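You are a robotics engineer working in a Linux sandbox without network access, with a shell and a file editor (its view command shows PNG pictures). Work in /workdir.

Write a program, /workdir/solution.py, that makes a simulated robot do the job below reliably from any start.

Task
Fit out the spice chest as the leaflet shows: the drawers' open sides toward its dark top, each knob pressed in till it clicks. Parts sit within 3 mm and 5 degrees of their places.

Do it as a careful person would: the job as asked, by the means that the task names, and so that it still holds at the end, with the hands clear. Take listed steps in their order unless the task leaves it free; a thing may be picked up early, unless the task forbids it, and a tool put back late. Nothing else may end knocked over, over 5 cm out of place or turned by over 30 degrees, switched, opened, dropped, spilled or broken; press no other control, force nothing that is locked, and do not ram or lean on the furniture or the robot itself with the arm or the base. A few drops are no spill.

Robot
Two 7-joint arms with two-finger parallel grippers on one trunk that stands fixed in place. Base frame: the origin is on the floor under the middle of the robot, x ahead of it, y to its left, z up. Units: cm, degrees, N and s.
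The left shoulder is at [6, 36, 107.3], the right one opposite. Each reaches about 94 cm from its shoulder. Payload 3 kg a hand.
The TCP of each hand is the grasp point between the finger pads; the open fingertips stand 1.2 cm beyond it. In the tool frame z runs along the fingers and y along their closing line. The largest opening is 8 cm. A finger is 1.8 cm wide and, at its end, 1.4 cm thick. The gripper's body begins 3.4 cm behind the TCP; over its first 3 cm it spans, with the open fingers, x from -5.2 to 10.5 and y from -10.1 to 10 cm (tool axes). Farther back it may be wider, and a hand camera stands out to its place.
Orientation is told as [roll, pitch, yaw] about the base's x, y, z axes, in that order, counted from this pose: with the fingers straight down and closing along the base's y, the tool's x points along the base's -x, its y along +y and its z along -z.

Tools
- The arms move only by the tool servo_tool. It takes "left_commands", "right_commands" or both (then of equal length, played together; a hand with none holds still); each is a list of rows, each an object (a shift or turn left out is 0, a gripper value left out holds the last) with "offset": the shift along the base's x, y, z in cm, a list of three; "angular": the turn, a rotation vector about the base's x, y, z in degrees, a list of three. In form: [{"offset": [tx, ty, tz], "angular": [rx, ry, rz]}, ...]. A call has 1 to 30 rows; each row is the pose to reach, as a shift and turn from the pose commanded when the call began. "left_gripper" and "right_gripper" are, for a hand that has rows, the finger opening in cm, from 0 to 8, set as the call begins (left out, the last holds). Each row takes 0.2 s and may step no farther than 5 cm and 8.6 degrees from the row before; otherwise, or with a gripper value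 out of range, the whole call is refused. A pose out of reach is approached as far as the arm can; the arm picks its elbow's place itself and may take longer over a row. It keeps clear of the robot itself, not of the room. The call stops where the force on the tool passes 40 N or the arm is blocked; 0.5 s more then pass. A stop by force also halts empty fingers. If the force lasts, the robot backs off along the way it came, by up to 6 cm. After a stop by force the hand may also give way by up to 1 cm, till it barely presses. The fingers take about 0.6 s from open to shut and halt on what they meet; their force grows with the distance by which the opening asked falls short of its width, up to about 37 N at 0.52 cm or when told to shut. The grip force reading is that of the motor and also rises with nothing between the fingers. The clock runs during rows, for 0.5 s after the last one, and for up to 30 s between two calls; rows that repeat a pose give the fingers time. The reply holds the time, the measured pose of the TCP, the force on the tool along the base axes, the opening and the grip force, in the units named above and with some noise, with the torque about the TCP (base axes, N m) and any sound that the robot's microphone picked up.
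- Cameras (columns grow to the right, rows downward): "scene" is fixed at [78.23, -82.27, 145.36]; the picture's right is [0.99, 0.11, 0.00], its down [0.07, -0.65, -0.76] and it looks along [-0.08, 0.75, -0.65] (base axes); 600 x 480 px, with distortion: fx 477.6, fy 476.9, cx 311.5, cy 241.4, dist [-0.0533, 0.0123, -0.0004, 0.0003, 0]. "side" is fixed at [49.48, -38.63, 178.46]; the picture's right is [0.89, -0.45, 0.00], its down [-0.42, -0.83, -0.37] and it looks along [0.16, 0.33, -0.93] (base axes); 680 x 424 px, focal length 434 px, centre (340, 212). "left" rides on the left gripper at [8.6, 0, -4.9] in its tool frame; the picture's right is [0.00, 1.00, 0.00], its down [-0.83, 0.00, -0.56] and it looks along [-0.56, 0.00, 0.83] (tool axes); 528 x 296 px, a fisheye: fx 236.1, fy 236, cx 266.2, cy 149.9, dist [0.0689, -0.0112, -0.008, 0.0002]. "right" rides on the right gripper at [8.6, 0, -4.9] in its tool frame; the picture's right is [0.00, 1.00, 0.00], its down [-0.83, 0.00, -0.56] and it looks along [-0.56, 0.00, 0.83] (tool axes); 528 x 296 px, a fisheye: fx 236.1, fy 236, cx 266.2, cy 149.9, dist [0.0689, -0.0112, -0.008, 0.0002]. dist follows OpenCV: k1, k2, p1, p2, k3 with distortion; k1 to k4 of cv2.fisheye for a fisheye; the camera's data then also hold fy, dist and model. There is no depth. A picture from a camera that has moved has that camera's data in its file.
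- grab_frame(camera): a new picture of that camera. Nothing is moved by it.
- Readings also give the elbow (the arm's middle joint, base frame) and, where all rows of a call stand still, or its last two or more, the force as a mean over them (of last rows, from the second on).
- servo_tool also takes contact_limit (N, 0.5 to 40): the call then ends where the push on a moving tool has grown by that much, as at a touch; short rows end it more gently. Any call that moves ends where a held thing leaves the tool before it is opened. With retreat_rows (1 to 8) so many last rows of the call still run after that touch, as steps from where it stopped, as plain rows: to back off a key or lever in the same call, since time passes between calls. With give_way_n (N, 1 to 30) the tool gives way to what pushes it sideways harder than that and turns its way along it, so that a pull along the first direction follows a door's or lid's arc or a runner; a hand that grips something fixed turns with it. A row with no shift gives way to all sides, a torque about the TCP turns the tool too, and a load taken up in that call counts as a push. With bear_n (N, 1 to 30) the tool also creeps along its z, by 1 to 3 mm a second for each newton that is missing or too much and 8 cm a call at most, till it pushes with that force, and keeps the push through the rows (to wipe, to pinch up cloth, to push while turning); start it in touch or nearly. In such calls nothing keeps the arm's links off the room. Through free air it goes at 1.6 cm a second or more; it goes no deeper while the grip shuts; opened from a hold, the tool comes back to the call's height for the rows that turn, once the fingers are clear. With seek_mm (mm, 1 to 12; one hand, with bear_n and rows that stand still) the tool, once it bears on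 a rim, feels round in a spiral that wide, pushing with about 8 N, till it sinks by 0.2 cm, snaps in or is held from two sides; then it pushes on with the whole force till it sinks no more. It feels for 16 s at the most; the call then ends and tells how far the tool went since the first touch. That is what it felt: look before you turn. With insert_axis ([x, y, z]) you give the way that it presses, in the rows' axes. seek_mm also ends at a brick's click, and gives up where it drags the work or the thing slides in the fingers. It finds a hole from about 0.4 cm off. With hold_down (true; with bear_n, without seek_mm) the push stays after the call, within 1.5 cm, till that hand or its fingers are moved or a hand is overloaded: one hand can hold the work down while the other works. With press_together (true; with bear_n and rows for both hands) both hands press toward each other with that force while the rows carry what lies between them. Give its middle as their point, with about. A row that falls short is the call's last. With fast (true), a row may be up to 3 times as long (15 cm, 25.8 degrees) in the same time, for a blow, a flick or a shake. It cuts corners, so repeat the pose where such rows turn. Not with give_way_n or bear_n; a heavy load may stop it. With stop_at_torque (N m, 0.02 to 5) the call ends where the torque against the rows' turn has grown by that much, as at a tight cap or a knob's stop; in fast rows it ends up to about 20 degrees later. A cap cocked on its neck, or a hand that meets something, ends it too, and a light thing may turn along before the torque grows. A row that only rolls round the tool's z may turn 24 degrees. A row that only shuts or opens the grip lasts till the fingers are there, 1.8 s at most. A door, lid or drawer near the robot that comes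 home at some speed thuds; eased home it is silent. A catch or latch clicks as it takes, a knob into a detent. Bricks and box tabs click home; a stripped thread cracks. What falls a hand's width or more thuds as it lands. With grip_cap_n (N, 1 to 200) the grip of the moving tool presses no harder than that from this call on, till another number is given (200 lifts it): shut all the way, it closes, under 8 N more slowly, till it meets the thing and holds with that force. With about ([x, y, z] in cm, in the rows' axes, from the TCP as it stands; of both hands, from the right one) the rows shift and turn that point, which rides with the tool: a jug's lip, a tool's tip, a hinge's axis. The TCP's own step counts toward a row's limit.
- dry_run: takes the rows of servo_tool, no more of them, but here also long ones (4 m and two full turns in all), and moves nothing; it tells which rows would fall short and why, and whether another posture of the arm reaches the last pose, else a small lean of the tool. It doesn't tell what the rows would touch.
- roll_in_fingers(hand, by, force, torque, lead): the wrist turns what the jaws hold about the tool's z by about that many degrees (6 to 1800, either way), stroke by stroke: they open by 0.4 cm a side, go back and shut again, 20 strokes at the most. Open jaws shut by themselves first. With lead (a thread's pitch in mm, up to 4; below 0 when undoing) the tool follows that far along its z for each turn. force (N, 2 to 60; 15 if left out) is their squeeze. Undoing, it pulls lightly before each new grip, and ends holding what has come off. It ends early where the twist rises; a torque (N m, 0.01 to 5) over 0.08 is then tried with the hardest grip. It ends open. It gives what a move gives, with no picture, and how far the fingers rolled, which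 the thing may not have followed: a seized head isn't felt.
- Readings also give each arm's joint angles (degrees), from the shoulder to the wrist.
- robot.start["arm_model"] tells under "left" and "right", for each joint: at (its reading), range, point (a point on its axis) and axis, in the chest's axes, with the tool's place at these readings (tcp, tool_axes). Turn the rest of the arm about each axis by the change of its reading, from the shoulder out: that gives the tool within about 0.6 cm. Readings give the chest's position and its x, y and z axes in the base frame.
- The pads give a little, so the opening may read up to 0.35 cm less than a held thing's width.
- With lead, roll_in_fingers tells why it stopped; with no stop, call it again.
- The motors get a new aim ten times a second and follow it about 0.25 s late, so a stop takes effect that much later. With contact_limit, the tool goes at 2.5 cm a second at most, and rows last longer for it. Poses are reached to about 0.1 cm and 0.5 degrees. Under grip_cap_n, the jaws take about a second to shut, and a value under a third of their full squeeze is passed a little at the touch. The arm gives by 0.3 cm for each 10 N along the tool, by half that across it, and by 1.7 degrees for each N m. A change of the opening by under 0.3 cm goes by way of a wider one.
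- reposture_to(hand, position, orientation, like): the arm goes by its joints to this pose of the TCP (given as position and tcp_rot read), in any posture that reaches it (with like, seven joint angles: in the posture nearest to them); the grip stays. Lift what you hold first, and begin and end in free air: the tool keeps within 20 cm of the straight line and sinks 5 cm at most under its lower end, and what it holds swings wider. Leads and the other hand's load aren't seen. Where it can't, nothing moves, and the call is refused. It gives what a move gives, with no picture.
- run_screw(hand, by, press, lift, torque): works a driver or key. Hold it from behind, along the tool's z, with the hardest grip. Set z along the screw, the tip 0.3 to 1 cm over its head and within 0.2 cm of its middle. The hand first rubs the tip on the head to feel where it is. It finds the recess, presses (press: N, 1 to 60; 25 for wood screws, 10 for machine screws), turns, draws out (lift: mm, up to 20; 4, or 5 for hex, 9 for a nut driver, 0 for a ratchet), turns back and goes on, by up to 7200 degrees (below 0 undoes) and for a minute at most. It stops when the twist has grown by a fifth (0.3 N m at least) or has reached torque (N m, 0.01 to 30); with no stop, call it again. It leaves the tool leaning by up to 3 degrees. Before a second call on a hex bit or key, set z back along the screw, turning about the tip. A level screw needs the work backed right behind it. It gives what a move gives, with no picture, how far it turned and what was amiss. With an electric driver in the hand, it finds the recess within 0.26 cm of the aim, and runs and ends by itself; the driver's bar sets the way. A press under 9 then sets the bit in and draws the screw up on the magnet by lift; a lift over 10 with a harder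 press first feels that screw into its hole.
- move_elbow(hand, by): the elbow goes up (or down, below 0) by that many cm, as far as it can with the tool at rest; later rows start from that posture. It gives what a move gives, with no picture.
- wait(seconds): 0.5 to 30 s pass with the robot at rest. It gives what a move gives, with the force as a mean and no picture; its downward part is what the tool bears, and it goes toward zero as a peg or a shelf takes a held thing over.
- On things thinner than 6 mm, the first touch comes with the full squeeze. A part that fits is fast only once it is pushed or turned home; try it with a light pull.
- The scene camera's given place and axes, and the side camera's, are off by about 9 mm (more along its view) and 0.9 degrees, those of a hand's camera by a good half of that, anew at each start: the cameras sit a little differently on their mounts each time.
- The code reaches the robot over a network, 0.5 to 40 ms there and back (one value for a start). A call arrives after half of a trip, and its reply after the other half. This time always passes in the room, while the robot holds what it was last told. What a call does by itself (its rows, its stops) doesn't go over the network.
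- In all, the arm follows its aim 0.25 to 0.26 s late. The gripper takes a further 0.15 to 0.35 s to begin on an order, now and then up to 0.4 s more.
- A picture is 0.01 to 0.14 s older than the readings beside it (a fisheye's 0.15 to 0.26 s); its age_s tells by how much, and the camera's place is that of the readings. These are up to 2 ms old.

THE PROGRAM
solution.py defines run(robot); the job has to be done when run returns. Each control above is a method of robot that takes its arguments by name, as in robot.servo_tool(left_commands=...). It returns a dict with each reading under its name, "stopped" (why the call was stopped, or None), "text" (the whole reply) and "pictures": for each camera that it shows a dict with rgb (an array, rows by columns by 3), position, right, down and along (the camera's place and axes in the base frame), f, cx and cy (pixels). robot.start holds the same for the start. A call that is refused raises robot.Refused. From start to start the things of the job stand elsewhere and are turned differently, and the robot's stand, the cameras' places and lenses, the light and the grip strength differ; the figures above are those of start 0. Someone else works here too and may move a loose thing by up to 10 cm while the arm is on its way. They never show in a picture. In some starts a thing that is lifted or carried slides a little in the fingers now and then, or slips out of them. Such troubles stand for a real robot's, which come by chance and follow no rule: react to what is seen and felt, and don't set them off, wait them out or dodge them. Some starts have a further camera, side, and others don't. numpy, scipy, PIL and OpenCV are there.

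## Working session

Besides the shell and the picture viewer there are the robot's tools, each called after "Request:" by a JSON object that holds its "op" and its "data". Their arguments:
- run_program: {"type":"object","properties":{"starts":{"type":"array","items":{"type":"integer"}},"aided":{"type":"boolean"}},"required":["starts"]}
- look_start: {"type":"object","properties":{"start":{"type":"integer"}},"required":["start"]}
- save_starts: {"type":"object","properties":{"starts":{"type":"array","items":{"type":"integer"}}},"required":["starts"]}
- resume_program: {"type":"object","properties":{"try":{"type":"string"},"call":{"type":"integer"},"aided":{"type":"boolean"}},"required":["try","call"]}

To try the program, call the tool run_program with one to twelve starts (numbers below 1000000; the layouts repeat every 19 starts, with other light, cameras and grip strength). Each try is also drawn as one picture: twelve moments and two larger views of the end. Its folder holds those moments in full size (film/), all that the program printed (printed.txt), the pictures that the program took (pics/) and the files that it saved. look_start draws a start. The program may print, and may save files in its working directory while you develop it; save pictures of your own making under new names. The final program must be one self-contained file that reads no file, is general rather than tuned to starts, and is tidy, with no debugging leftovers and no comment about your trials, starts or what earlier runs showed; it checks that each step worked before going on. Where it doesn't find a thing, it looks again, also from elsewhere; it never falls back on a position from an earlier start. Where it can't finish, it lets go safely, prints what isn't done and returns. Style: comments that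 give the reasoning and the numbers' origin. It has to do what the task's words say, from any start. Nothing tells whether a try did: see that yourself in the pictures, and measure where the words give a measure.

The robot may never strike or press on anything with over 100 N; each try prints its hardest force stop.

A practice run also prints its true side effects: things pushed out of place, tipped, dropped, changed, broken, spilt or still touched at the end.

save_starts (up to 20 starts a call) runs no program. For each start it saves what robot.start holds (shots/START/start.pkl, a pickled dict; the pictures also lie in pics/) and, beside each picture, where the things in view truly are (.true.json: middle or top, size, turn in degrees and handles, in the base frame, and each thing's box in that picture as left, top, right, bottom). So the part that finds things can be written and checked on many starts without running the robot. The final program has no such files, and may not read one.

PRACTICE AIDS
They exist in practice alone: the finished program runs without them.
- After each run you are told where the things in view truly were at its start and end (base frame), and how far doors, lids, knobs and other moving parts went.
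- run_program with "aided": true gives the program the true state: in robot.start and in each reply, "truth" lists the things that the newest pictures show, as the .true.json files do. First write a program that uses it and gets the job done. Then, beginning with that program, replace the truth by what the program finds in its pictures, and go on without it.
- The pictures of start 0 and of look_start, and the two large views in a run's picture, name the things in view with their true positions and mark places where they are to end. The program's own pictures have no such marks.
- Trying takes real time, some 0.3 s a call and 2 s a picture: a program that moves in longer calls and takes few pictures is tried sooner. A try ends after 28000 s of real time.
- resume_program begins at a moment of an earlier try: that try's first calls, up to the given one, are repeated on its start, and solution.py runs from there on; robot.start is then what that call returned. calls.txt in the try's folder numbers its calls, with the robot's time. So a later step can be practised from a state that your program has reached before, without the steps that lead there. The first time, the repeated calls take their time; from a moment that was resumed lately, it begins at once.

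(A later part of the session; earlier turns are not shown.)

```bash
cd /workdir && cat src/80_job.py
```

```text
# ---------------------------------------------------------------------------------------------
# The job
# ---------------------------------------------------------------------------------------------
TOUCH = 2.5  # N; five times the force reading's noise, and too little to push the case away
HOVER = 6.5  # above a thing that is to be touched: a part that sticks in its opening stands that high
# How a part may lie in the fingers (tool axes): the pads leave it free only to slide and pivot between them.
PLAY = np.array([0.3, 0.05, 0.3, 0.3, 3.0, 0.3])


def spare_of(kind):
    """How far above its seat a part may be let go, where the fingers have no room to follow it."""
    return 0.15 if kind == 'knob' else 2.8


class Job(Station):
    """Every action is planned anew from what is known, so that the work goes on after any mishap."""

    def __init__(self, robot):
        super().__init__(robot)
        self.drawn = np.zeros(3)  # how far the rest has been drawn from its place

    def loose(self, kind):
        return [thing for thing in self.all(kind) if not thing.host]

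    def holds(self, things):
        holders = [hand for hand in self.hands if hand.held in things]
        return [Holds(hand, thing, self.obstacles(thing)) for thing in things for hand in holders or self.hands
                if hand.held in (thing, None) and (hand.held or not holders) and not thing.lost]

    # -----------------------------------------------------------------------------------------
    # Taking and leaving
    # -----------------------------------------------------------------------------------------
    def grasp(self, plan):
        hand, thing = plan.hand, plan.thing
        self.clear_for(hand, [thing.pose @ plan.pick])
        self.travel(hand, backed_off(thing.pose @ plan.pick, 7), opening_for(plan.width))
        self.expect(thing, [hand.look()])
        pick = thing.pose @ plan.pick
        hand.settle(backed_off(pick, 2.6))
        hand.move(pick, pace=0.1, contact_limit=5)
        stopped = np.linalg.norm((pick - hand.tool)[:3, 3]) > 0.4
        # It may have been moved while the hand came down.
        merit = self.confirm(thing, [hand.look()])
        astray = np.linalg.norm((thing.pose @ plan.pick - hand.tool)[:3, 3]) > 1.0
        if not (stopped or astray or merit < 0.5 * BELIEVED[thing.kind]):
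            hand.set_opening(0)
            if abs(hand.opening - plan.width + 0.05) < 0.3:
                hand.held, hand.hold, hand.width = thing, inverse(plan.grip), hand.opening
                return
            hand.set_opening(opening_for(plan.width))
        hand.failures.append(pick)
        hand.move(backed_off(hand.aim, 5))
        raise Mishap(f'the fingers did not get the {thing.kind}', thing.middle)

    def lift(self, hand):
        hand.move(shifted(hand.aim, 2.5 * UP), pace=0.15)

    def release(self, hand):
        hand.held = None
        hand.set_opening(opening_for(hand.width))
        hand.move(backed_off(hand.aim, 3), pace=0.3)

    def watch(self, hand, lowest):
        """Bring the other hand's camera to where it sees the held part's broad side, since the hand's
        own camera sees it only edge on.  Tells whether it got to such a place."""
        part, watcher = hand.held, hand.other
        corners = to_local(hand.tool, part.middle + np.minimum(0.8 * (part.corners - part.middle), [9, 9, -0.4]))
        target = np.r_[part.middle[:2], part.corners[:, 2].min()]
        boxes = hand_boxes(hand.opening) + [[-0.3] * 3, [0.3] * 3]
        shown = np.array([1 - behind(boxes, eye, corners).mean() for eye in to_local(hand.tool, EYES + target)])
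        merits = 2 * shown * np.abs(unit(EYES) @ hand.tool[:3, 1]) - 0.01 * np.linalg.norm(EYES, axis=1)
        busy = hand.solids([shifted(hand.tool, UP), lowest]).reshape(-1, 5, 3)
        cost, tool = viewpoint(watcher, target, merits, np.concatenate([busy, self.walls]))
        arrived = cost < 0 and bool(self.way(watcher, tool, 8.0)) and self.tries(self.travel, watcher, tool, 8.0)
        if gaps(watcher.solids(), busy)[0] < 1.0:  # the arm picks its elbow's place itself
            self.park(watcher, False)
            return False
        return arrived

    def gauge(self, hand, watched, hosts=()):
        """Measure how the part lies in the fingers, in the same pictures as what it is to go into."""
        part, views = hand.held, [hand.look()]
        if watched:
            views.append(hand.other.look())
            views[1].slack = 5 * SHAKE  # the arms do not agree with each other as well as each with itself
        if hosts:
            self.expect(self.case, views)
        start, trials = [thing.pose for thing in (part, *hosts)], []
        for search in (False, True):
            for thing, frame in zip((part, *hosts), start):
                thing.pose = frame
            if search:
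                align(Freedom(part, hand.tool, PLAY), views, self.scene, (0.9, 0, 0.9, 0, 9, 0))
            freedoms = [sliding(host, 0.3, 1) if host is self.case else sliding(host, 0.1, 0.5) for host in hosts]
            fit([Freedom(part, hand.tool, PLAY)] + freedoms, views, self.scene, (3, 2, 1.2, 1.0))
            trials.append((support(part, views, self.scene)[0] - 0.04 * search, [thing.pose for thing in (part, *hosts)]))
        merit, frames = max(trials, key=lambda trial: trial[0])
        for thing, frame in zip((part, *hosts), frames):
            thing.pose = frame
            if thing.host:
                thing.place = inverse(thing.host.pose) @ frame
        self.carry_along()
        hand.hold = inverse(hand.tool) @ part.pose
        if 'drawer' in part.kind:
            read_faces(part, views, self.scene)
            if part.signs[0] > part.signs[1]:
                part.turn_round()
                hand.hold = inverse(hand.tool) @ part.pose
                raise Mishap(f'the {part.kind} is the other way round')
        return merit

    def put_down(self, hand, goal):
        part, hand.held.place = hand.held, None
        self.clear_for(hand, [goal @ inverse(hand.hold)])
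        self.travel(hand, shifted(goal, 2 * UP) @ inverse(hand.hold))
        self.gauge(hand, self.watch(hand, goal @ inverse(hand.hold)))
        hand.settle(shifted(goal, 0.5 * UP) @ inverse(hand.hold))
        hand.creep(1.5, TOUCH)
        if part.middle[2] - to_world(goal, part.centre)[2] > 0.6:
            hand.failures.append(hand.tool)
            self.lift(hand)
            raise Mishap(f'something is under the {part.kind}', part.middle)
        self.release(hand)
        part.pose = goal
        hand.move(backed_off(hand.aim, 4))
        self.expect(part, [hand.look()])

    # -----------------------------------------------------------------------------------------
    # Fitting
    # -----------------------------------------------------------------------------------------
    def insert(self, hand, place):
        """Fit the held part, whose seat is `place` in the case's frame."""
        part, entry = hand.held, entry_of(hand.held.kind)
        host, part.place, hand.clicked = self.case, place, False
        if part.kind == 'knob':
            host = min(self.all('small drawer', 'wide drawer'), key=lambda drawer: np.linalg.norm((drawer.place - place)[:3, 3]))
            place = inverse(host.place) @ place
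            place[:2, 3] = 0

        def tool_at(height):
            return shifted(host.pose @ place @ inverse(hand.hold), height * UP)

        def height():
            return part.pose[2, 3] + (part.pose[2, :3] @ part.centre) - Thing(part.kind, host.pose @ place).middle[2]

        hosts = list(dict.fromkeys([self.case, host]))
        self.clear_for(hand, [tool_at(0)])
        self.travel(hand, tool_at(entry + 1.5))
        watched = self.watch(hand, tool_at(0))
        for attempt in range(4):
            self.gauge(hand, watched, hosts)
            hand.settle(tool_at(entry + 0.3))
            if self.enter(hand, entry, height, attempt) and self.lower(hand, watched, hosts, tool_at, height):
                break
            hand.move(shifted(hand.aim, (entry + 1.5 - height()) * UP), pace=0.2)
        else:
            hand.failures.append(tool_at(spare_of(part.kind)))
            raise Mishap(f'the {part.kind} does not go in', self.case.middle)
        self.release(hand)
        part.host, part.place = self.case, inverse(self.case.pose) @ host.pose @ place
        self.carry_along()
        self.press(hand, part)

    def enter(self, hand, entry, height, attempt):
        """Start the part in its opening.  Where it meets a rim, feel for the opening."""
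        kind = hand.held.kind
        bite = min(0.9, entry - 0.15)
        if not hand.creep(0.3 + bite, TOUCH) or height() < entry - 0.6:
            return True
        if kind == 'knob' or kind == 'divider' and attempt:
            hand.play([hand.aim], bear_n=4, seek_mm=4, insert_axis=[0, 0, -1])
        else:
            # Along the part's length is where the gauging is least sure.
            along, across = hand.held.pose[:3, :2].T
            phase = np.linspace(0, 2 * np.pi, 25)[1:]
            hand.play([shifted(hand.aim, 0.3 * np.sin(angle) * along + 0.08 * attempt * np.sin(4 * angle) * across)
                       for angle in phase], bear_n=3)
        return height() < entry - 0.6

    def lower(self, hand, watched, hosts, tool_at, height):
        """Take a started part down as far as the fingers have room.  Tells whether it got there."""
        part = hand.held
        if part.kind == 'knob':
            hand.creep(max(0.1, height() + 0.3), 8)
            return height() < 0.3
        # One end may have stayed on the rim, with the part pivoting in the fingers.
        self.gauge(hand, watched, hosts)
        if height() > DEPTH - 0.5 or np.linalg.norm(turn_between(hand.tool, tool_at(0))) > 2:
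            return False
        heights = np.arange(0, spare_of(part.kind) + 0.1, 0.2)
        room = gaps(arm_solids(hand.side, np.array([tool_at(h) for h in heights]), opening_for(hand.width)), self.obstacles())
        lowest = heights[np.argmax(np.r_[room[:-1] > 0.1, True])]
        hand.move(shifted(hand.aim, min(0.0, lowest - height()) * UP), pace=0.08, contact_limit=7)
        return height() < lowest + 1.0

    def hover(self, points, obstacles):
        """Bring shut fingers over the first of the points, turned so that they could touch all of them.
        Returns the hand, or None."""
        leans = [(0, 0)] + [lean * level_pose(0, 0, 0, angle)[:2, 0] for lean in (15, 30, 45) for angle in range(0, 360, 45)]
        turns = np.array([tool_pose((0, 0, 0), yaw, lean) @ pose((0, 0, -FINGERTIP)) for yaw in range(0, 360, 15) for lean in leans])
        tools = np.array([shifted(turns, point + 0.6 * UP) for point in points])
        options = []
        for hand in self.hands:
            costs = strain(hand.side, shifted(tools[0], HOVER * UP)) + hand.reluctance(shifted(tools[0], HOVER * UP))
            costs += sum(strain(hand.side, row) + crowding(hand.side, row, np.full(len(row), -1.5), obstacles) for row in tools)
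            options.append((costs.min(), hand, tools[:, costs.argmin()]))
        cost, hand, path = min(options, key=lambda option: option[0])
        if np.isinf(cost):
            return None
        self.clear_for(hand, path)
        self.travel(hand, shifted(path[0], HOVER * UP), 0.0)
        return hand

    def press(self, hand, part):
        """Press a part home with the shut fingertips, which also feel whether it is all the way down."""
        top = part.corners[:, 2].max()
        tips = solids(hand_boxes(0.0)[FINGERS], hand.tool)
        under = hand.tool[2, 3] - (tips[:, 3, 2] - (np.abs(tips[:, :3, 2]) * tips[:, 4]).sum(axis=1)).min()
        target = hand.tool.copy()
        target[:3, 3] = np.r_[part.middle[:2] - FINGERTIP * hand.tool[:2, 2], top + under]
        hand.set_opening(0)
        hand.move(shifted(target, max(2.5, hand.aim[2, 3] - target[2, 3]) * UP))
        hand.move(shifted(target, 0.4 * UP), pace=0.08, contact_limit=6)
        for force in (8, 20):
            touched = hand.creep(hand.tool[2, 3] - target[2, 3] + 0.7, force)
            proud = hand.tool[2, 3] - target[2, 3]  # at home it is within 0.1 of nothing
            if not touched or proud < 0.18 and (hand.clicked or part.kind != 'knob'):
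                break
        hand.move(shifted(hand.aim, 4 * UP))
        part.home = bool(touched) and -0.5 < proud < 0.28
        if not part.home:
            part.host, part.place, part.lost = None, None, True
            raise Mishap(f'the {part.kind} is not felt at home', part.middle)

    # -----------------------------------------------------------------------------------------
    # Making room
    # -----------------------------------------------------------------------------------------
    def stands(self, holds, rank, reserved):
        """Poses in which a part could be left, with their costs: spot by spot, the best first."""
        part = holds[0].thing
        spots = np.array([[x, y, TABLE] for x in range(58, 82, 2) for y in range(-48, 49, 2)], float)
        if part.kind == 'knob' and rank == 0 and tilt_of(part.pose) > 45:
            # The hand that rights a knob ends with its camera below it, so this takes a raised place.
            spots = to_world(self.rest.pose, [[x, y, self.rest.shape.high[2]] for x in (-4, 0, 4) for y in (-3, 3)])
        tops = to_world(self.case.pose, [place[:3, 3] + DEPTH * UP for place in self.vacant(part.kind)])
        lean = 6 * (rank > 0)  # the hand that is to turn it will lean, and needs more room and reach
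        beyond = {hand: np.maximum(0, upright_stretch(hand.side, spots + 2 * part.half[2] * UP) - STRETCH + 2 + lean) / (1 + lean)
                  for hand in self.hands}
        way = np.linalg.norm(spots[:, :2] - part.middle[:2], axis=1)
        costs = (0.03 * way + np.min([beyond[hold.hand] for hold in holds], axis=0)
                 + np.min([beyond[hand] + 0.3 * max(0, upright_stretch(hand.side, tops).min() - STRETCH) for hand in beyond], axis=0))
        if rank == 3:  # only worth it if it opens new ways: elsewhere, and best where both hands reach
            costs += 9 * (way < 8) + 2 * np.max(list(beyond.values()), axis=0)
        turns = np.array([level_pose(0, 0, -TABLE, yaw) @ stance for stance in part.stances(rank) for yaw in range(0, 360, 45)])
        frames = shifted(np.tile(turns, (len(spots), 1, 1, 1)), spots[:, None])
        shapes = solids(part.bounds, shifted(frames, 2.6 * (spots[:, None, 2:] > TABLE + 1) * UP).reshape(-1, 4, 4))
        others = np.concatenate([holds[0].obstacles, grown(self.walls, 2 + lean), reserved])
        room = gaps(shapes, others, 6.0 + lean / 2).reshape(len(spots), -1)
        front = (shapes[:, 0, 3, 0] - (np.abs(shapes[:, 0, :3, 0]) * shapes[:, 0, 4]).sum(axis=1)).reshape(room.shape)
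        costs = np.where((room > 2.5) & (front > self.front + 4), costs[:, None] + 0.5 * (room.max() - room), np.inf)
        symmetries = part.symmetries() if rank or part.kind != 'knob' else [np.eye(4)]
< truncated lines 262-266 >
...   yield (frames[best, free, None] @ symmetries).reshape(-1, 4, 4), np.repeat(costs[best, free], len(symmetries))
            costs[np.linalg.norm(spots - spots[best], axis=1) < 4.5] = np.inf

    def staging(self, holds, ranks, reserved):
        """A plan that leaves a part on a free spot, as near to upright as one grip gets it, and so that
        the next grip can get it nearer still."""
        holds = [hold for hold in holds if len(hold.grips)]
        for rank in range(ranks if holds else 0):
            part, obstacles = holds[0].thing, holds[0].obstacles
            for goals, costs in self.stands(holds, rank, reserved):
                while plan := cheapest(hold.best(goals, costs, spare=0.2) for hold in holds):
                    there = Thing(part.kind, plan.goal)
                    if rank in (0, 3) or self.staging([Holds(hand, there, obstacles, there.better_stances())
                                                       for hand in self.hands], rank, reserved):
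                        return plan
                    alike = (goals[:, None, :3, :3] * (plan.goal @ part.symmetries())[:, :3, :3]).sum(axis=(2, 3)).max(axis=1) > 2.9
                    costs = np.where(alike, np.inf, costs)
        return None

    def set_aside(self, part, reserved=NOTHING, ranks=4):
        """Put a part on a free spot from which it can be fitted.  Tells whether there was a way to."""
        plan = self.staging(self.holds([part]), ranks, reserved)
        if plan:
            if plan.hand.held is not plan.thing:
                self.grasp(plan)
                self.lift(plan.hand)
            self.put_down(plan.hand, plan.goal)
        return bool(plan)

    def make_way(self, base, needs, reserved=NOTHING):
        """Slide the case or the rest, so that upright fingers reach the points in `needs` (for each
        side) and it is clear of `reserved`; or first move a part that is in its way.  Tells whether
        anything was done."""
        shifts = np.array([[x, y, 0] for x in np.arange(-16, 9.0) for y in np.arange(-16, 17.0)])
        length = np.linalg.norm(shifts, axis=1)
        limit = np.where(length > 0, STRETCH - 1.0, STRETCH - 0.4)  # once it is slid, leave room for error
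        costs = 0.06 * length + 0.3 * (length > 0) + 9 * (base.corners[:, 0].min() + shifts[:, 0] < self.front + 2) * (shifts[:, 0] < 0)
        for side, points in needs.items():
            costs += 2 * np.maximum(0, upright_stretch(side, np.array(points)[:, None] + shifts).max(axis=0) - limit)
        if base is self.rest:  # it is no part of the chest, so it has to end within 5 cm of where it stood
            astray = np.linalg.norm(self.drawn + shifts, axis=1)
            costs += (astray > 4.3) * (0.5 + 0.1 * astray)
        ends = solids(base.bounds, shifted(np.tile(base.pose, (len(shifts), 1, 1)), shifts))
        costs += 9 * (gaps(ends, reserved) < 0.5)
        order = np.flatnonzero(costs <= costs[length == 0])
        sweeps = np.repeat(ends[order], 9, axis=1)
        sweeps[:, :, 3] -= np.linspace(0, 1, 9)[:, None] * shifts[order, None]
        riders = [thing for thing in self.standing if base is self.rest and self.rests(thing)]
        blocking = {}
        for thing in self.standing:
            if thing is not base and thing not in riders and not thing.lost:
                shape, now = solids_of([thing]), gaps(ends[length == 0], solids_of([thing]))[0]
                # Beside the case there must also be room for the hand that is to take it.
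                room = {'knob': 4.2, 'small drawer': 2.6, 'wide drawer': 2.6}.get(thing.kind, 1) if base is self.case else 0.5
                blocking[thing] = (gaps(sweeps, shape) < min(0.7, now - 0.05)) | (gaps(ends[order], shape, 5.0) < min(room, now - 0.05))
                costs[order] += blocking[thing] * (1.0 if thing.kind in STEPS and thing.kind not in BOARDS else 99)
        for k in np.argsort(costs[order])[:40]:
            if length[order[k]] == 0:
                break
            blockers = [thing for thing in blocking if blocking[thing][k]]
            if any(self.set_aside(thing, sweeps[k]) for thing in blockers):
                return True
            if not blockers and self.slide(base, riders, shifts[order[k]]):
                return True
        return False

    def rests(self, thing):
        """Whether it is a board that stands in the rest."""
        return thing.kind in BOARDS and abs(thing.corners[:, 2].min() - TABLE - REST_FLOOR) < 0.3 and abs(thing.pose[2, 2]) > 0.99

    def slide(self, base, riders, shift):
        """Draw the case by a wall, or the rest by a board in it, along the bench."""
        plans = []
        for handle in riders or [base]:
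            others = self.obstacles(handle)
            for hand in self.hands:
                holds = Holds(hand, handle, others)
                holds.obstacles = self.obstacles(base, *riders, fitted=base is not self.case)
                # The less the pull turns it, the better the grip holds.
                lever = np.cross((handle.pose @ holds.grips)[:, :3, 3] - base.middle, unit(shift))[:, 2]
                holds.costs = holds.costs + 0.15 * np.abs(lever) + 0.5 * (handle.kind == 'divider')
                plans.append(None if hand.held else holds.best([shifted(handle.pose, shift)]))
        plan = cheapest(plans)
        if not plan:
            return False
        hand = plan.hand
        self.clear_for(hand, [plan.goal @ plan.grip])
        self.grasp(plan)
        goal = shifted(hand.aim, shift)
        start, before = plan.thing.pose, {thing: thing.pose for thing in [base] + riders}
        try:
            hand.move(goal, pace=0.1, contact_limit=15)
            self.release(hand)
        finally:
            shift = (plan.thing.pose - start)[:3, 3] * [1, 1, 0]
            self.drawn += shift * (base is self.rest)
            for thing, frame in before.items():
                thing.pose = shifted(frame, shift)
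            self.carry_along()
        self.review(base.middle)
        return True

    def case_needs(self):
        """For each side, the places still to be filled with boards or drawers that lie nearer to that arm."""
        needs = collections.defaultdict(list)
        for kind in list(STEPS)[:-1]:
            middles = [thing.middle for thing in self.loose(kind) if not thing.lost]
            if middles:
                side = 'left' if np.mean(middles, axis=0)[1] > 0 else 'right'
                needs[side] += [to_world(self.case.pose, place[:3, 3] + (DEPTH + 4) * UP) for place in self.vacant(kind)]
        return needs

    def uncover(self, part, ends=None):
        """Move something that keeps the hands from a part, or from the grips that could bring it to
        `ends`.  Tells whether anything was done."""
        fixed = np.concatenate([solids_of(self.all('rest', 'rack')), self.walls])
        movable = [thing for thing in self.standing if thing is not part and not thing.lost and thing.kind not in ('rest', 'rack')]
        options = []
        for holds in (Holds(hand, part, fixed, ends) for hand in self.hands):
            arms = arm_solids(holds.hand.side, part.pose @ holds.picks, opening_for(holds.widths))
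            blocks = np.array([gaps(arms, solids_of([thing]), 0.1) < 0 for thing in movable]).T
            options += [(cost + 5 * blocked.sum(), arm, tuple(blocked)) for cost, arm, blocked in zip(holds.costs, arms, blocks)]
        tried = set()
        for _, arm, blocked in sorted(options, key=lambda option: option[0]):
            if blocked not in tried and len(tried) < 4 and 0 < sum(blocked) < 3:
                tried.add(blocked)
                for thing in itertools.compress(movable, blocked):
                    if self.make_way(thing, {}, arm) if thing is self.case else self.set_aside(thing, arm):
                        return True
        return False

    def drag(self, part):
        """Draw a part that offers no grip toward the open, with the fingertips resting on it.  Tells
        whether there was a way to."""
        shifts = np.array([level_pose(0, 0, 0, angle)[:3, 0] * length for angle in range(0, 360, 15) for length in (4, 8, 12)])
        others, shares = self.obstacles(part), np.linspace(0, 1, 7)[:, None]
        frames = shifted(np.tile(part.pose, (len(shifts), len(shares), 1, 1)), shifts[:, None] * shares)
        along = gaps(solids(part.bounds, shifted(frames, 0.3 * UP).reshape(-1, 4, 4)), others).reshape(frames.shape[:2])
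        room = gaps(solids(part.bounds, shifted(frames[:, -1], (TABLE - part.middle[2]) * UP)), others, 5.0)
        costs = 0.1 * np.linalg.norm(shifts, axis=1) - room + 10 * np.maximum(0, np.minimum(0, along[:, 0]) - along.min(axis=1))
        costs[part.corners[:, 0].min() + shifts[:, 0] < self.front + 3] = np.inf
        line = part.middle + np.arange(0, part.radius, 0.05)[:, None] * UP
        top = line[depth_in(part.bounds, to_local(part.pose, line))[:, 0] >= 0][-1]
        for shift in shifts[np.argsort(costs)[:12]]:
            hand = self.hover(top + shift * shares, self.obstacles(part))
            if hand:
                hand.move(shifted(hand.aim, -(HOVER - 1.2) * UP), pace=0.15, contact_limit=4)
                hand.creep(2.5, TOUCH)
                hand.play(hand.route([shifted(hand.aim, shift)], 0.1, hand.aim), bear_n=3)
                hand.move(shifted(hand.aim, 5 * UP))
                part.pose, part.lost = shifted(part.pose, shift), True
                self.review(part.middle)
                return True
        return False

    # -----------------------------------------------------------------------------------------
    # The steps
    # -----------------------------------------------------------------------------------------
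    def fit_one(self, parts):
        """Take one of the parts to a place of its kind, if a single grip does for that."""
        kind = parts[0].kind
        goals = [self.case.pose @ place @ turn for place in self.vacant(kind) for turn in parts[0].symmetries()]
        plan = cheapest(hold.best(goals, spare=spare_of(kind), most_lean=46 if kind == 'knob' else 32) for hold in self.holds(parts))
        if plan:
            place = inverse(self.case.pose) @ plan.goal
            if not plan.hand.held:
                self.grasp(plan)
                self.lift(plan.hand)
            self.insert(plan.hand, place)
        return bool(plan)

    def regrasp(self, part):
        """Make a part easier to fit, by the first means that there is.  Tells whether there was one."""
        if any(hand.held for hand in self.hands):
            return self.set_aside(part)
        return (self.set_aside(part, ranks=3) or self.uncover(part, part.better_stances())
                or self.set_aside(part) or self.uncover(part) or self.drag(part))

    def advance(self, kind):
        """Do the next thing that brings a part of this kind nearer to its place."""
        held = [hand.held for hand in self.hands if hand.held]
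        for part in self.all(kind):
            if part.host and not part.home and not held:
                hand = self.hover([np.r_[part.middle[:2], part.corners[:, 2].max()]], self.obstacles(fitted=False))
                if not hand:
                    raise Mishap(f'no finger gets to the {kind}', part.middle)
                self.press(hand, part)
                return
        over_case = solids(self.case.bounds + [[1, 1, 0], [-1, -1, 9]], self.case.pose)
        strays = [thing for thing in self.standing
                  if thing.kind in STEPS and not thing.lost and gaps(solids_of([thing])[None], over_case)[0] < 0]
        parts = held or strays or [thing for thing in self.loose(kind) if not thing.lost]
        if self.case.lost or not parts:
            raise Mishap(f'the {"case" if self.case.lost else kind} is not to be seen', self.case.middle)
        if not held and not strays:
            tops = [part.middle + (part.half[2] + 1) * UP for part in parts if self.rests(part)]
            if (self.make_way(self.case, self.case_needs())
                    or tops and self.make_way(self.rest, {'left' if tops[0][1] > 0 else 'right': tops})):
                return
        # One that has fallen is the hardest to fit, so it gets the first choice of places.
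        due = [part for part in parts if part.kind == kind]
        fallen = [part for part in due if abs(part.pose[2, 2]) < 0.99]
        if any(self.fit_one(group) for group in (fallen, due) if group) or any(map(self.regrasp, parts)):
            return
        raise Mishap(f'no grip gets the {parts[0].kind} to its place', parts[0].middle)

    def inspect(self):
        """Look the finished chest over.  A knob that is not seen in its place is felt for again."""
        views = self.look_round(self.case.middle, (140, 220))
        self.expect(self.case, views)
        for knob in self.all('knob'):
            knob.home = rating(knob, views, self.scene) > 0.5 * BELIEVED['knob']

    def work(self):
        """Go on until all is fitted, or until too many actions or mishaps have not got one more part in."""
        place, inspected, most, actions, mishaps = None, False, 0, 0, 0
        while actions < 25 and mishaps < 8:
            undone = [kind for kind in STEPS for part in self.all(kind) if not part.home]
            if len(self.things) - len(undone) > most:
                most, actions, mishaps = len(self.things) - len(undone), 0, 0
            actions += 1
            try:
                if self.front is None:
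                    self.survey()
                elif place is not None:
                    self.review(place)
                elif undone:
                    self.advance(undone[0])
                elif not inspected:
                    self.inspect()
                    inspected = True
                else:
                    return
                place = None
            except Mishap as mishap:
                print(f'Trouble: {mishap}.')
                place, mishaps = mishap.place, mishaps + 1

    def finish(self):
        """Leave nothing in the hands and the hands clear, and tell how things stand."""
        for hand in self.hands:
            if hand.held:
                self.tries(self.set_aside, hand.held)
            if hand.held:  # let it down where it is, until it rests on something
                self.tries(lambda: hand.move(shifted(hand.aim, (TABLE - hand.held.corners[:, 2].min()) * UP),
                                             pace=0.1, contact_limit=4))
                self.tries(self.release, hand)
        for hand in self.hands:
            if not self.tries(self.park, hand):
                self.tries(hand.move, raised(hand.side, hand.aim, 100))
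        undone = [part.kind for part in self.all(*STEPS) if not part.home]
        print('Not fitted: ' + ', '.join(undone) + '.' if undone else 'The chest is fitted out.')


def run(robot):
    job = Job(robot)
    try:
        job.work()
    finally:
        job.finish()
```

```bash
cd /workdir && cat src/10_head.py src/20_shapes.py src/25_kit.py src/27_room.py
```

```text
"""Fit out the spice chest: two shelves, two dividers, five drawers and five knobs.

Units are cm, degrees and N.  A pose is a 4 x 4 matrix in the robot's base frame.
"""
import collections
import functools
import itertools

import cv2
import numpy as np
from scipy import ndimage
from scipy.spatial import cKDTree
from scipy.spatial.transform import Rotation

cv2.setNumThreads(1)

TABLE = 74.0  # height of the bench top
UP = np.array([0, 0, 1.0])


# ---------------------------------------------------------------------------------------------
# Poses
# ---------------------------------------------------------------------------------------------
def pose(position=(0, 0, 0), turn=(0, 0, 0)):
    """Pose from a position and a rotation vector."""
    result = np.eye(4)
    result[:3, :3] = Rotation.from_rotvec(turn, degrees=True).as_matrix()
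    result[:3, 3] = position
    return result


def level_pose(x, y, z, yaw):
    return pose((x, y, z), (0, 0, yaw))


def inverse(frame):
    return np.linalg.inv(frame)


def rigid(frame):
    """The pose with the rounding errors of many products taken out of its axes."""
    return pose(frame[:3, 3], Rotation.from_matrix(frame[:3, :3]).as_rotvec(degrees=True))


def to_world(frame, points):
    return np.asarray(points, float) @ frame[:3, :3].T + frame[:3, 3]


def to_local(frame, points):
    return (np.asarray(points, float) - frame[:3, 3]) @ frame[:3, :3]


def shifted(frames, shift):
    result = frames.copy()
    result[..., :3, 3] += shift
    return result


def turn_between(first, second):
    """Rotation vector, in base axes, that takes the first pose's axes to the second's."""
    return Rotation.from_matrix(second[:3, :3] @ first[:3, :3].T).as_rotvec(degrees=True)


def yaw_of(frame):
    return np.degrees(np.arctan2(frame[1, 0], frame[0, 0]))


def tilt_of(frame):
    return np.degrees(np.arccos(np.clip(frame[2, 2], -1, 1)))


def wrapped(angle):
    return (angle + 180) % 360 - 180


def ramp(value, low, high):
    return np.clip((value - low) / (high - low), 0, 1)


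def unit(vectors):
    return vectors / (np.linalg.norm(vectors, axis=-1, keepdims=True) + 1e-12)


# ---------------------------------------------------------------------------------------------
# Shapes.  All sizes were measured on the kit in close-up pictures.  Each shape stands on z = 0
# with its middle on the z axis; +y is the side that has to face the chest's dark top.
# ---------------------------------------------------------------------------------------------
def box(x0, x1, y0, y1, z0, z1):
    return np.sort([[x0, y0, z0], [x1, y1, z1]], axis=0).astype(float)


def depth_in(boxes, points):
    """For each point and box: how far the point lies inside it (negative: outside)."""
    points = points[:, None]
    return np.minimum(points - boxes[:, 0], boxes[:, 1] - points).min(axis=2)


class Boards:
    """A thing made of boxes.  Boxes in `darker` are of another wood, so their joints show."""

    def __init__(self, boxes, darker=(), holes=(), spacing=0.4):
        self.boxes = np.array(list(boxes) + list(darker))
        self.low, self.high = self.boxes[:, 0].min(axis=0), self.boxes[:, 1].max(axis=0)
        wood = np.array([1] * len(boxes) + [2] * len(darker))
        points, tangents = [], []
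        for corners, axis in itertools.product(self.boxes, range(3)):
            across = [k for k in range(3) if k != axis]
            count = max(1, int((corners[1, axis] - corners[0, axis]) / spacing))
            for sides in itertools.product((0, 1), repeat=2):
                line = np.zeros((count, 3))
                line[:, axis] = np.linspace(*corners[:, axis], 2 * count + 1)[1::2]
                line[:, across] = corners[sides, across]
                # Probe the four quarters round the edge: it shows unless it is buried or lies
                # in a flat face of one wood.
                quarters = []
                for signs in itertools.product((-0.01, 0.01), repeat=2):
                    probe = line.copy()
                    probe[:, across] += signs
                    quarters.append(((depth_in(self.boxes, probe) > 0) * wood).max(axis=1))
                quarters = np.array(quarters)
                filled = (quarters > 0).sum(axis=0)
                shows = (filled % 2 == 1) | ((filled == 2) & (quarters.sum(axis=0) == 3))
                points += list(line[shows])
                tangents += [np.eye(3)[axis]] * shows.sum()
        for x, y, radius in holes:
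            for angle in np.radians(np.arange(0, 360, 30)):
                points.append([x + radius * np.cos(angle), y + radius * np.sin(angle), self.high[2]])
                tangents.append([-np.sin(angle), np.cos(angle), 0])
        self.points, self.tangents = np.array(points), np.array(tangents)
        spots = []
        for (corners, kind), axis, side in itertools.product(zip(self.boxes, wood), range(3), (0, 1)):
            lines = [np.linspace(low, high, 2 * int(1 + (high - low) / 2) + 1)[1::2] for low, high in corners.T]
            lines[axis] = [corners[side, axis] + (0.01 if side else -0.01)]
            spots += [[*spot, *np.eye(3)[axis] * (2 * side - 1), kind] for spot in itertools.product(*lines)]
        self.spots = np.array(spots)[depth_in(self.boxes, np.array(spots)[:, :3]).max(axis=1) < 0]

    def faces(self, eye):
        """Points on the faces that can be seen well from `eye`, and which of them are of the darker wood."""
        spots = self.spots[(unit(eye - self.spots[:, :3]) * self.spots[:, 3:6]).sum(axis=1) > 0.25]
        spots = spots[~behind(self.boxes, eye, spots[:, :3])]
        return spots[:, :3], spots[:, 6] == 2

    def edges(self, eye):
        """Points on the edges that can be seen from `eye`, and the edges' directions there."""
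        shows = ~behind(self.boxes, eye, self.points)
        return self.points[shows], self.tangents[shows]


class Turned:
    """A thing turned on a lathe, as convex pieces given by (height, radius) pairs."""

    def __init__(self, pieces):
        angles = np.radians(np.arange(0, 360, 10))
        self.pieces = [np.array([[r * np.cos(a), r * np.sin(a), z] for z, r in piece for a in angles])
                       for piece in pieces]
        self.points = np.vstack(self.pieces)
        self.low, self.high = self.points.min(axis=0), self.points.max(axis=0)
        self.boxes = np.array([[p.min(axis=0), p.max(axis=0)] for p in self.pieces]) * [0.9, 0.9, 1]

    def faces(self, eye):
        """Points that lie well within the outline from every side.  All of it is of dark wood."""
        points = np.array([[0, 0, 0.7], [0, 0, 1.2], [0, 0, 1.8], [0, 0, 2.6]]
                          + [[x, y, 2.3] for x in (-0.4, 0.4) for y in (-0.4, 0.4)])
        return points, np.ones(len(points), bool)

    def edges(self, eye):
        """Points on the outline as seen from `eye`, and the outline's directions there."""
        ahead = unit((self.low + self.high) / 2 - eye)
        sideways = unit(np.cross(ahead, np.eye(3)[np.argmin(np.abs(ahead))]))
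        axes = np.array([sideways, np.cross(ahead, sideways)]).T
        distance = np.linalg.norm(eye)

        def flat(points):
            return ((points - eye) @ axes / ((points - eye) @ ahead)[:, None] * distance).astype(np.float32)

        hulls = [piece[cv2.convexHull(flat(piece), returnPoints=False)[:, 0]] for piece in self.pieces]
        points, tangents = [], []
        for hull in hulls:
            ring = np.vstack([hull, hull[:1]])
            way = np.r_[0, np.cumsum(np.linalg.norm(np.diff(flat(ring), axis=0), axis=1))]
            stops = np.arange(0.05, way[-1], 0.16)
            on = np.array([np.interp(stops, way, ring[:, k]) for k in range(3)]).T
            along = unit(np.diff(ring, axis=0))[np.searchsorted(way, stops) - 1]
            others = [flat(other) for other in hulls if other is not hull]
            outer = [all(cv2.pointPolygonTest(other, tuple(map(float, p)), True) < -0.04 for other in others)
                     for p in flat(on)]
            points.append(on[outer])
            tangents.append(along[outer])
        return np.vstack(points), np.vstack(tangents)


def behind(boxes, eye, points):
    """Which points one of the boxes hides from the eye.  The boxes are shaved by 0.02 so that
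    they do not hide their own edges."""
    rays = points - eye
    rays = np.where(np.abs(rays) < 1e-9, 1e-9, rays)[:, None]
    first, second = (boxes[:, 0] + 0.02 - eye) / rays, (boxes[:, 1] - 0.02 - eye) / rays
    enter, leave = np.minimum(first, second).max(axis=2), np.maximum(first, second).min(axis=2)
    return ((enter < leave) & (enter < 1) & (leave > 0)).any(axis=1)


FLOOR, RIM = 0.58, 7.58  # heights of the inside of the case's back panel and of its walls
DEPTH = 7.0  # height of every shelf, divider and drawer
SHELF_Y = 2.7  # the shelves' grooves lie this far to either side of the case's middle
REST_FLOOR = 0.7  # height of the bottom of the three slots in the rest


def case_shape():
    """The case lies on its back: 15.2 x 15.4 inside, walls 1.2 thick, a dark top and dark feet."""
    walls = [box(-8.8, 8.8, -8.9, 8.9, 0, FLOOR), box(-7.6, 7.6, -8.9, -7.7, FLOOR, RIM),
             box(-0.33, 0.33, 7.92, 8.9, FLOOR, RIM)]
    dark = [box(-9.53, 9.53, 8.9, 9.83, 0, 8.15)]
    for side in (-1, 1):
        walls += [box(side * 8.0, side * 8.8, -8.9, 8.9, FLOOR, RIM), box(side * 0.33, side * 7.6, 7.7, 8.9, FLOOR, RIM)]
        for y0, y1 in ((-8.9, -SHELF_Y - 0.43), (-SHELF_Y + 0.43, SHELF_Y - 0.43), (SHELF_Y + 0.43, 8.9)):
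            walls.append(box(side * 7.6, side * 8.0, y0, y1, FLOOR, RIM))
        dark.append(box(side * 5.24, side * 8.8, -9.8, -8.9, 0, RIM))
    return Boards(walls, dark, spacing=0.6)


def shelf_shape(grooved_sides):
    """15.9 x 0.8, with a groove 0.66 wide and 0.22 deep down the middle of the given faces."""
    web = [side * (0.18 if side in grooved_sides else 0.4) for side in (-1, 1)]
    return Boards([box(-7.95, -0.33, -0.4, 0.4, 0, DEPTH), box(0.33, 7.95, -0.4, 0.4, 0, DEPTH),
                   box(-7.95, 7.95, *web, 0, DEPTH)])


def drawer_shape(half_length):
    """A drawer stands on its back, with its red front up and its open side toward +y."""
    x, y, foot, front = half_length - 0.02, 2.23, 0.2, 5.8  # the back's edges are bevelled by `foot`
    sides = [box(side * x, side * (x - 0.48), -y, y, foot, front) for side in (-1, 1)]
    return Boards(sides + [box(-x, x, -y, -y + 0.4, foot, front), box(-x, x, -y, y, foot, 0.45)],
                  [box(-half_length, half_length, -2.26, 2.26, front, DEPTH)], holes=[(0, 0, 0.32)])


SHAPES = {
    'case': case_shape(),
    'lower shelf': shelf_shape((1,)),
    'upper shelf': shelf_shape((-1, 1)),
    'divider': Boards([box(-2.5, 2.5, -0.3, 0.3, 0, DEPTH)], spacing=0.3),
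    'small drawer': drawer_shape(3.57),
    'wide drawer': drawer_shape(7.52),
    'knob': Turned([[(0, 0.3), (0.9, 0.33)], [(0.9, 0.64), (1.1, 0.63), (1.5, 0.42)],
                    [(1.5, 0.42), (2.0, 0.91), (2.6, 0.92), (2.85, 0.65), (3.0, 0.2)]]),
    'rest': Boards([box(-6, 6, -8.5, 8.5, 0, REST_FLOOR)]
                   + [box(-6, 6, side * y0, side * y1, 0, 2.5) for side in (-1, 1) for y0, y1 in ((0.5, 5.5), (6.5, 8.5))],
                   spacing=0.6),
    'rack': Boards([box(-10.5, 10.5, -2.2, 2.2, 0, 1.9)], holes=[(4.2 * k, 0, 0.32) for k in range(-2, 3)],
                   spacing=0.6),
}
HEAD, HEAD_RADIUS, PEG = 2.3, 0.92, 0.9  # of a knob: height of its head's middle, its radius, its peg's length
LYING = 76  # degrees from upright, for a knob that lies on its head and its collar
BOARDS = ('lower shelf', 'upper shelf', 'divider')


class Thing:
    """A thing of the job, where it is believed to be."""

    def __init__(self, kind, frame):
        self.kind, self.shape, self.pose = kind, SHAPES[kind], frame
        self.centre, self.half = (self.shape.low + self.shape.high) / 2, (self.shape.high - self.shape.low) / 2
        self.radius = np.linalg.norm(self.half)
        self.host = None  # the case, once it is in there
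        self.place = None  # its pose in the case, once it is on its way there
        self.signs = np.zeros(2)  # log odds that its -y and its +y face is open, or grooved
        self.lost = False  # it is not where `pose` says, and has yet to be found
        self.home = False  # it has been felt to be all the way down in its place

    @property
    def middle(self):
        return to_world(self.pose, self.centre)

    @property
    def corners(self):
        return to_world(self.pose, list(itertools.product(*zip(self.shape.low, self.shape.high))))

    @property
    def bounds(self):
        return np.array([[self.shape.low, self.shape.high]])

    def half_turn(self, axis):
        """A half turn about one of the axes through its middle, in its own frame."""
        return pose(self.centre) @ pose(turn=180 * np.eye(3)[axis]) @ pose(-self.centre)

    def symmetries(self):
        """The turns, in its own frame, that leave it as it was."""
        if self.kind == 'knob':
            return [level_pose(0, 0, 0, yaw) for yaw in range(0, 360, 30)]
        axes = {'lower shelf': (1,), 'upper shelf': (0, 1, 2), 'divider': (0, 1, 2)}.get(self.kind, ())
        return [np.eye(4)] + [self.half_turn(axis) for axis in axes]

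    def stances(self, rank):
        """Ways to leave it on the bench with its middle over the origin: upright, or one or two regrasps
        short of that.  The last resort is to leave it as it is turned."""
        if self.kind == 'knob':  # one that stands on its head is tipped until it rolls over
            turns = [[(0, 0, 0)], [(0, LYING, 0)], [(0, 115, 0)]]
        else:
            turns = [[(0, 0, 0)], [(0, 90, 0), (0, -90, 0)], [(90, 0, 0), (-90, 0, 0)] + [(180, 0, 0)] * ('drawer' in self.kind)]
        turns.append([turn_between(np.eye(4), self.pose)])
        frames = [pose(turn=turn) @ pose(-self.centre * [1, 1, rank > 0]) for turn in turns[rank]]
        return [shifted(frame, (TABLE - min(0, to_world(frame, self.shape.points)[:, 2].min())) * UP) for frame in frames]

    def better_stances(self):
        """All poses that are nearer to upright than its own."""
        ranks = [np.array([stance @ turn for stance in self.stances(rank) for turn in self.symmetries()]) for rank in range(3)]
        return np.vstack(ranks[:max(1, np.argmax([(frames[:, 2, :3] @ self.pose[2, :3]).max() for frames in ranks]))])

    def bed_down(self):
        """If it very nearly rests on the bench in one of its stances, take it that it does."""
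        up = self.pose[2, :3]
        for stance in self.stances(0) + self.stances(1) + self.stances(2):
            wanted = stance[2, :3]
            if self.kind == 'knob':  # it may have rolled any way about its axis
                wanted = unit(up * [1, 1, 0]) * np.hypot(*wanted[:2]) + wanted[2] * UP
            if up @ wanted > (0.97 if self.kind == 'knob' else 0.997) and abs(self.middle - to_world(stance, self.centre))[2] < 0.35:
                turn = pose(turn=np.degrees(np.cross(self.pose[:3, :3] @ wanted, UP)))
                self.pose = pose(np.r_[self.middle[:2], to_world(stance, self.centre)[2]]) @ turn @ pose(-self.middle) @ self.pose
                return

    def turn_round(self):
        """Exchange the beliefs about its two faces."""
        self.pose, self.signs = self.pose @ self.half_turn(2), self.signs[::-1].copy()


# The leaflet's steps in their order, with the places of the parts in the case's frame.
STEPS = {'lower shelf': [pose((0, -SHELF_Y, FLOOR))],
         'upper shelf': [pose((0, SHELF_Y, FLOOR))],
         'divider': [level_pose(0, y, FLOOR, 90) for y in (0, 2 * SHELF_Y)],
         'small drawer': [pose((x, y, FLOOR)) for y in (0, 2 * SHELF_Y) for x in (-3.95, 3.95)],
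         'wide drawer': [pose((0, -2 * SHELF_Y, FLOOR))]}
STEPS['knob'] = [place @ pose((0, 0, DEPTH - PEG)) for place in STEPS['small drawer'] + STEPS['wide drawer']]


def entry_of(kind):
    """How far above its seat a part meets its opening."""
    return PEG if kind == 'knob' else DEPTH


# The hand in the tool frame, from the stated spans and from pictures of it: body, the box on its
# back, camera, camera stalk, flange; then the three parts of each finger, shut.
HAND = np.array([box(-2.2, 2.2, -10.2, 10.2, -5.4, -3.4), box(-3.2, 3.2, -10.2, 10.2, -10.5, -5.4),
                 box(-5.3, -2, -2, 2, -8.5, -4.3), box(6.3, 10.8, -2, 2, -8.5, -3.3), box(2, 7, -1, 1, -10, -6),
                 box(-5.5, 5.5, -5.5, 5.5, -26, -10.5)]
                + [box(-x, x, 0, side * y, z0, z1) for side in (-1, 1)
                   for x, y, z0, z1 in ((0.9, 1.5, -0.6, 1.2), (1.05, 2.3, -1.9, -0.6), (1.1, 3.0, -3.4, -1.9))])
FINGER_SIDE = np.repeat([0, -1, 1], [6, 3, 3])
FINGERS = FINGER_SIDE != 0
FINGERTIP = 1.2  # beyond the TCP


def hand_boxes(opening):
    """The hand's boxes for one opening, or for an array of them."""
    return HAND + np.multiply.outer(opening, FINGER_SIDE / 2)[..., None, None] * [0, 1, 0]


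# ---------------------------------------------------------------------------------------------
# Room and reach.  A solid is a box in the base frame: its three axes, its middle and its half sides.
# ---------------------------------------------------------------------------------------------
def solids(boxes, frames):
    """Boxes (..., B, 2, 3) given in frames (..., 4, 4), as solids (..., B, 5, 3)."""
    axes = np.swapaxes(frames[..., :3, :3], -1, -2)
    middles = boxes.mean(axis=-2) @ axes + frames[..., None, :3, 3]
    result = np.empty(middles.shape[:-1] + (5, 3), np.float32)
    result[..., :3, :], result[..., 3, :] = axes[..., None, :, :], middles
    result[..., 4, :] = (boxes[..., 1, :] - boxes[..., 0, :]) / 2
    return result


NOTHING = np.empty((0, 5, 3), np.float32)


def solids_of(things):
    return np.concatenate([solids(thing.shape.boxes, thing.pose) for thing in things] + [NOTHING])


def grown(shapes, margin):
    result = shapes.copy()
    result[..., 4, :] += margin
    return result


def gaps(groups, others, enough=3.0):
    """For each group of solids (N, B, 5, 3), the least gap to any of the others (M, 5, 3), by
    separating axes; negative where they overlap.  Gaps over `enough` are not worked out."""
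    result = np.full(len(groups), enough)
    spans = [(np.abs(shapes[..., :3, :]) * shapes[..., 4, :, None]).sum(axis=-2) for shapes in (groups, others)]
    near = np.ones(groups.shape[:2] + (len(others),), bool)
    for k in range(3):
        near &= np.abs(groups[:, :, None, 3, k] - others[:, 3, k]) < spans[0][:, :, None, k] + spans[1][:, k] + enough
    group, member, other = np.nonzero(near)
    first, second = groups[group, member], others[other]
    turn = first[:, :3] @ second[:, :3].transpose(0, 2, 1)
    size, a, b = np.abs(turn), first[:, 4], second[:, 4]
    way = np.einsum('nij,nj->ni', first[:, :3], second[:, 3] - first[:, 3])
    gap = np.maximum((np.abs(way) - a - np.einsum('nij,nj->ni', size, b)).max(axis=1),
                     (np.abs(np.einsum('ni,nij->nj', way, turn)) - b - np.einsum('ni,nij->nj', a, size)).max(axis=1))
    for i, j in itertools.product(range(3), repeat=2):
        (i1, i2), (j1, j2) = ((i + 1) % 3, (i + 2) % 3), ((j + 1) % 3, (j + 2) % 3)
        apart = (np.abs(way[:, i2] * turn[:, i1, j] - way[:, i1] * turn[:, i2, j]) - a[:, i1] * size[:, i2, j]
                 - a[:, i2] * size[:, i1, j] - b[:, j1] * size[:, i, j2] - b[:, j2] * size[:, i, j1])
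        sine = np.hypot(turn[:, i1, j], turn[:, i2, j])
        gap = np.maximum(gap, np.where(sine > 0.05, apart / (sine + 1e-9), -np.inf))
    np.minimum.at(result, group, gap)
    return result


def block(*limits):
    return solids(box(*limits)[None], np.eye(4))


BENCH_TOP = block(45, 130, -130, 80, TABLE - 20, TABLE)
LEAFLET = block(100, 130, -130, 80, TABLE, 102)  # it leans away at the back of the bench
SHOULDER = {'left': np.array([6, 36, 107.3]), 'right': np.array([6, -36, 107.3])}
# The wrist lies 20.7 behind the TCP and 8.8 off the tool's axis, toward the shoulder, and the arm
# stretches until it is 71.9 from the shoulder.
WRIST_BACK, WRIST_OFF, STRETCH = 20.7, 8.8, 71.7
FOLDED = 42  # with the wrist nearer than this, the elbow swings back and may go out to the wall
UPPER_ARM, FOREARM, CRANK = 32.7, 39.3, np.radians(12)  # the forearm's axis passes above the elbow joint
ROLL_MIDDLE, ROLL_RANGE = {'left': -45, 'right': 45}, 152  # the last joint's, counted from the wrist's side
MOST_LEAN = 55  # of the tool; up to here these figures agree with the arm's readings


def posture(side, tools):
    """For tool poses: the wrist's place, the last joint's turn from its middle, and the tool's lean."""
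    axis = tools[..., :3, 2]
    back = tools[..., :3, 3] - WRIST_BACK * axis
    inward = SHOULDER[side] - back - [0, 0, 10]  # the forearm bends down onto the tool, not up
    inward = unit(inward - (inward * axis).sum(axis=-1, keepdims=True) * axis)
    roll = np.degrees(np.arctan2((inward * tools[..., :3, 1]).sum(axis=-1), (inward * tools[..., :3, 0]).sum(axis=-1)))
    return back + WRIST_OFF * inward, wrapped(roll - ROLL_MIDDLE[side]), np.degrees(np.arccos(np.clip(-axis[..., 2], -1, 1)))


def stretch(side, tools):
    return np.linalg.norm(posture(side, tools)[0] - SHOULDER[side], axis=-1)


def upright_stretch(side, points):
    """The stretch with the fingers straight down at these points."""
    way = np.asarray(points) - SHOULDER[side]
    return np.hypot(np.hypot(way[..., 0], way[..., 1]) - WRIST_OFF, way[..., 2] + WRIST_BACK)


def strain(side, tools, most_lean=MOST_LEAN):
    """What tool poses cost: leaning, and nearness to the arm's limits.  Infinite beyond them."""
    wrist, roll, lean = posture(side, tools)
    length = np.linalg.norm(wrist - SHOULDER[side], axis=-1)
    cost = (lean / 25) ** 2 + ramp(length, STRETCH - 2.2, STRETCH) + ramp(np.abs(roll), ROLL_RANGE - 40, ROLL_RANGE)
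    return np.where((length > STRETCH) | (length < FOLDED) | (np.abs(roll) > ROLL_RANGE) | (lean > most_lean), np.inf, cost)


def swivel_of(side, tool, elbow):
    """How far the elbow has swung about the line from the shoulder to the wrist, from its highest place."""
    line = unit(posture(side, tool)[0] - SHOULDER[side])
    level = unit(np.cross(UP, line))
    return np.arctan2(level @ (elbow - SHOULDER[side]), np.cross(line, level) @ (elbow - SHOULDER[side]))


def arm_solids(side, tools, opening, swivel=0.0):
    """Hand, wrist and forearm at tool poses (N, 4, 4), with the margins that they have to keep."""
    hand = grown(solids(hand_boxes(opening), tools), np.where(FINGERS, 0.05, 0.4)[:, None])
    axis, wrist = tools[:, :3, 2], posture(side, tools)[0]
    for _ in range(2):  # the wrist lies in the plane of the forearm and the tool's axis
        line, length = unit(wrist - SHOULDER[side]), np.linalg.norm(wrist - SHOULDER[side], axis=1, keepdims=True)
        level = unit(np.cross(UP, line))
        angle = np.arccos(np.clip((length ** 2 + FOREARM ** 2 - UPPER_ARM ** 2) / (2 * length * FOREARM), -1, 1)) + CRANK
        forearm = np.sin(angle) * (np.cos(swivel) * np.cross(line, level) + np.sin(swivel) * level) - np.cos(angle) * line
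        hinge = unit(np.cross(axis, forearm))
        wrist = tools[:, :3, 3] - WRIST_BACK * axis + WRIST_OFF * np.cross(hinge, axis)
    frames = np.tile(np.eye(4), (2, len(tools), 1, 1))
    for frame, along in zip(frames, (forearm, np.cross(hinge, axis))):
        frame[:, :3] = np.stack([along, hinge, np.cross(along, hinge), wrist], axis=2)
    inner = {'left': -1, 'right': 1}[side]  # the forearm ends in a plate on the side toward the other arm
    forearm = np.array([box(14, 44, -5.5, 5.5, -5.5, 5.5), box(-4.5, 24, 0, 12 * inner, -4.5, 4.5)])
    return np.concatenate([hand, solids(forearm, frames[0]), solids(box(-13, 4.5, -5.5, 5.5, -8, 5)[None], frames[1])], axis=1)
```

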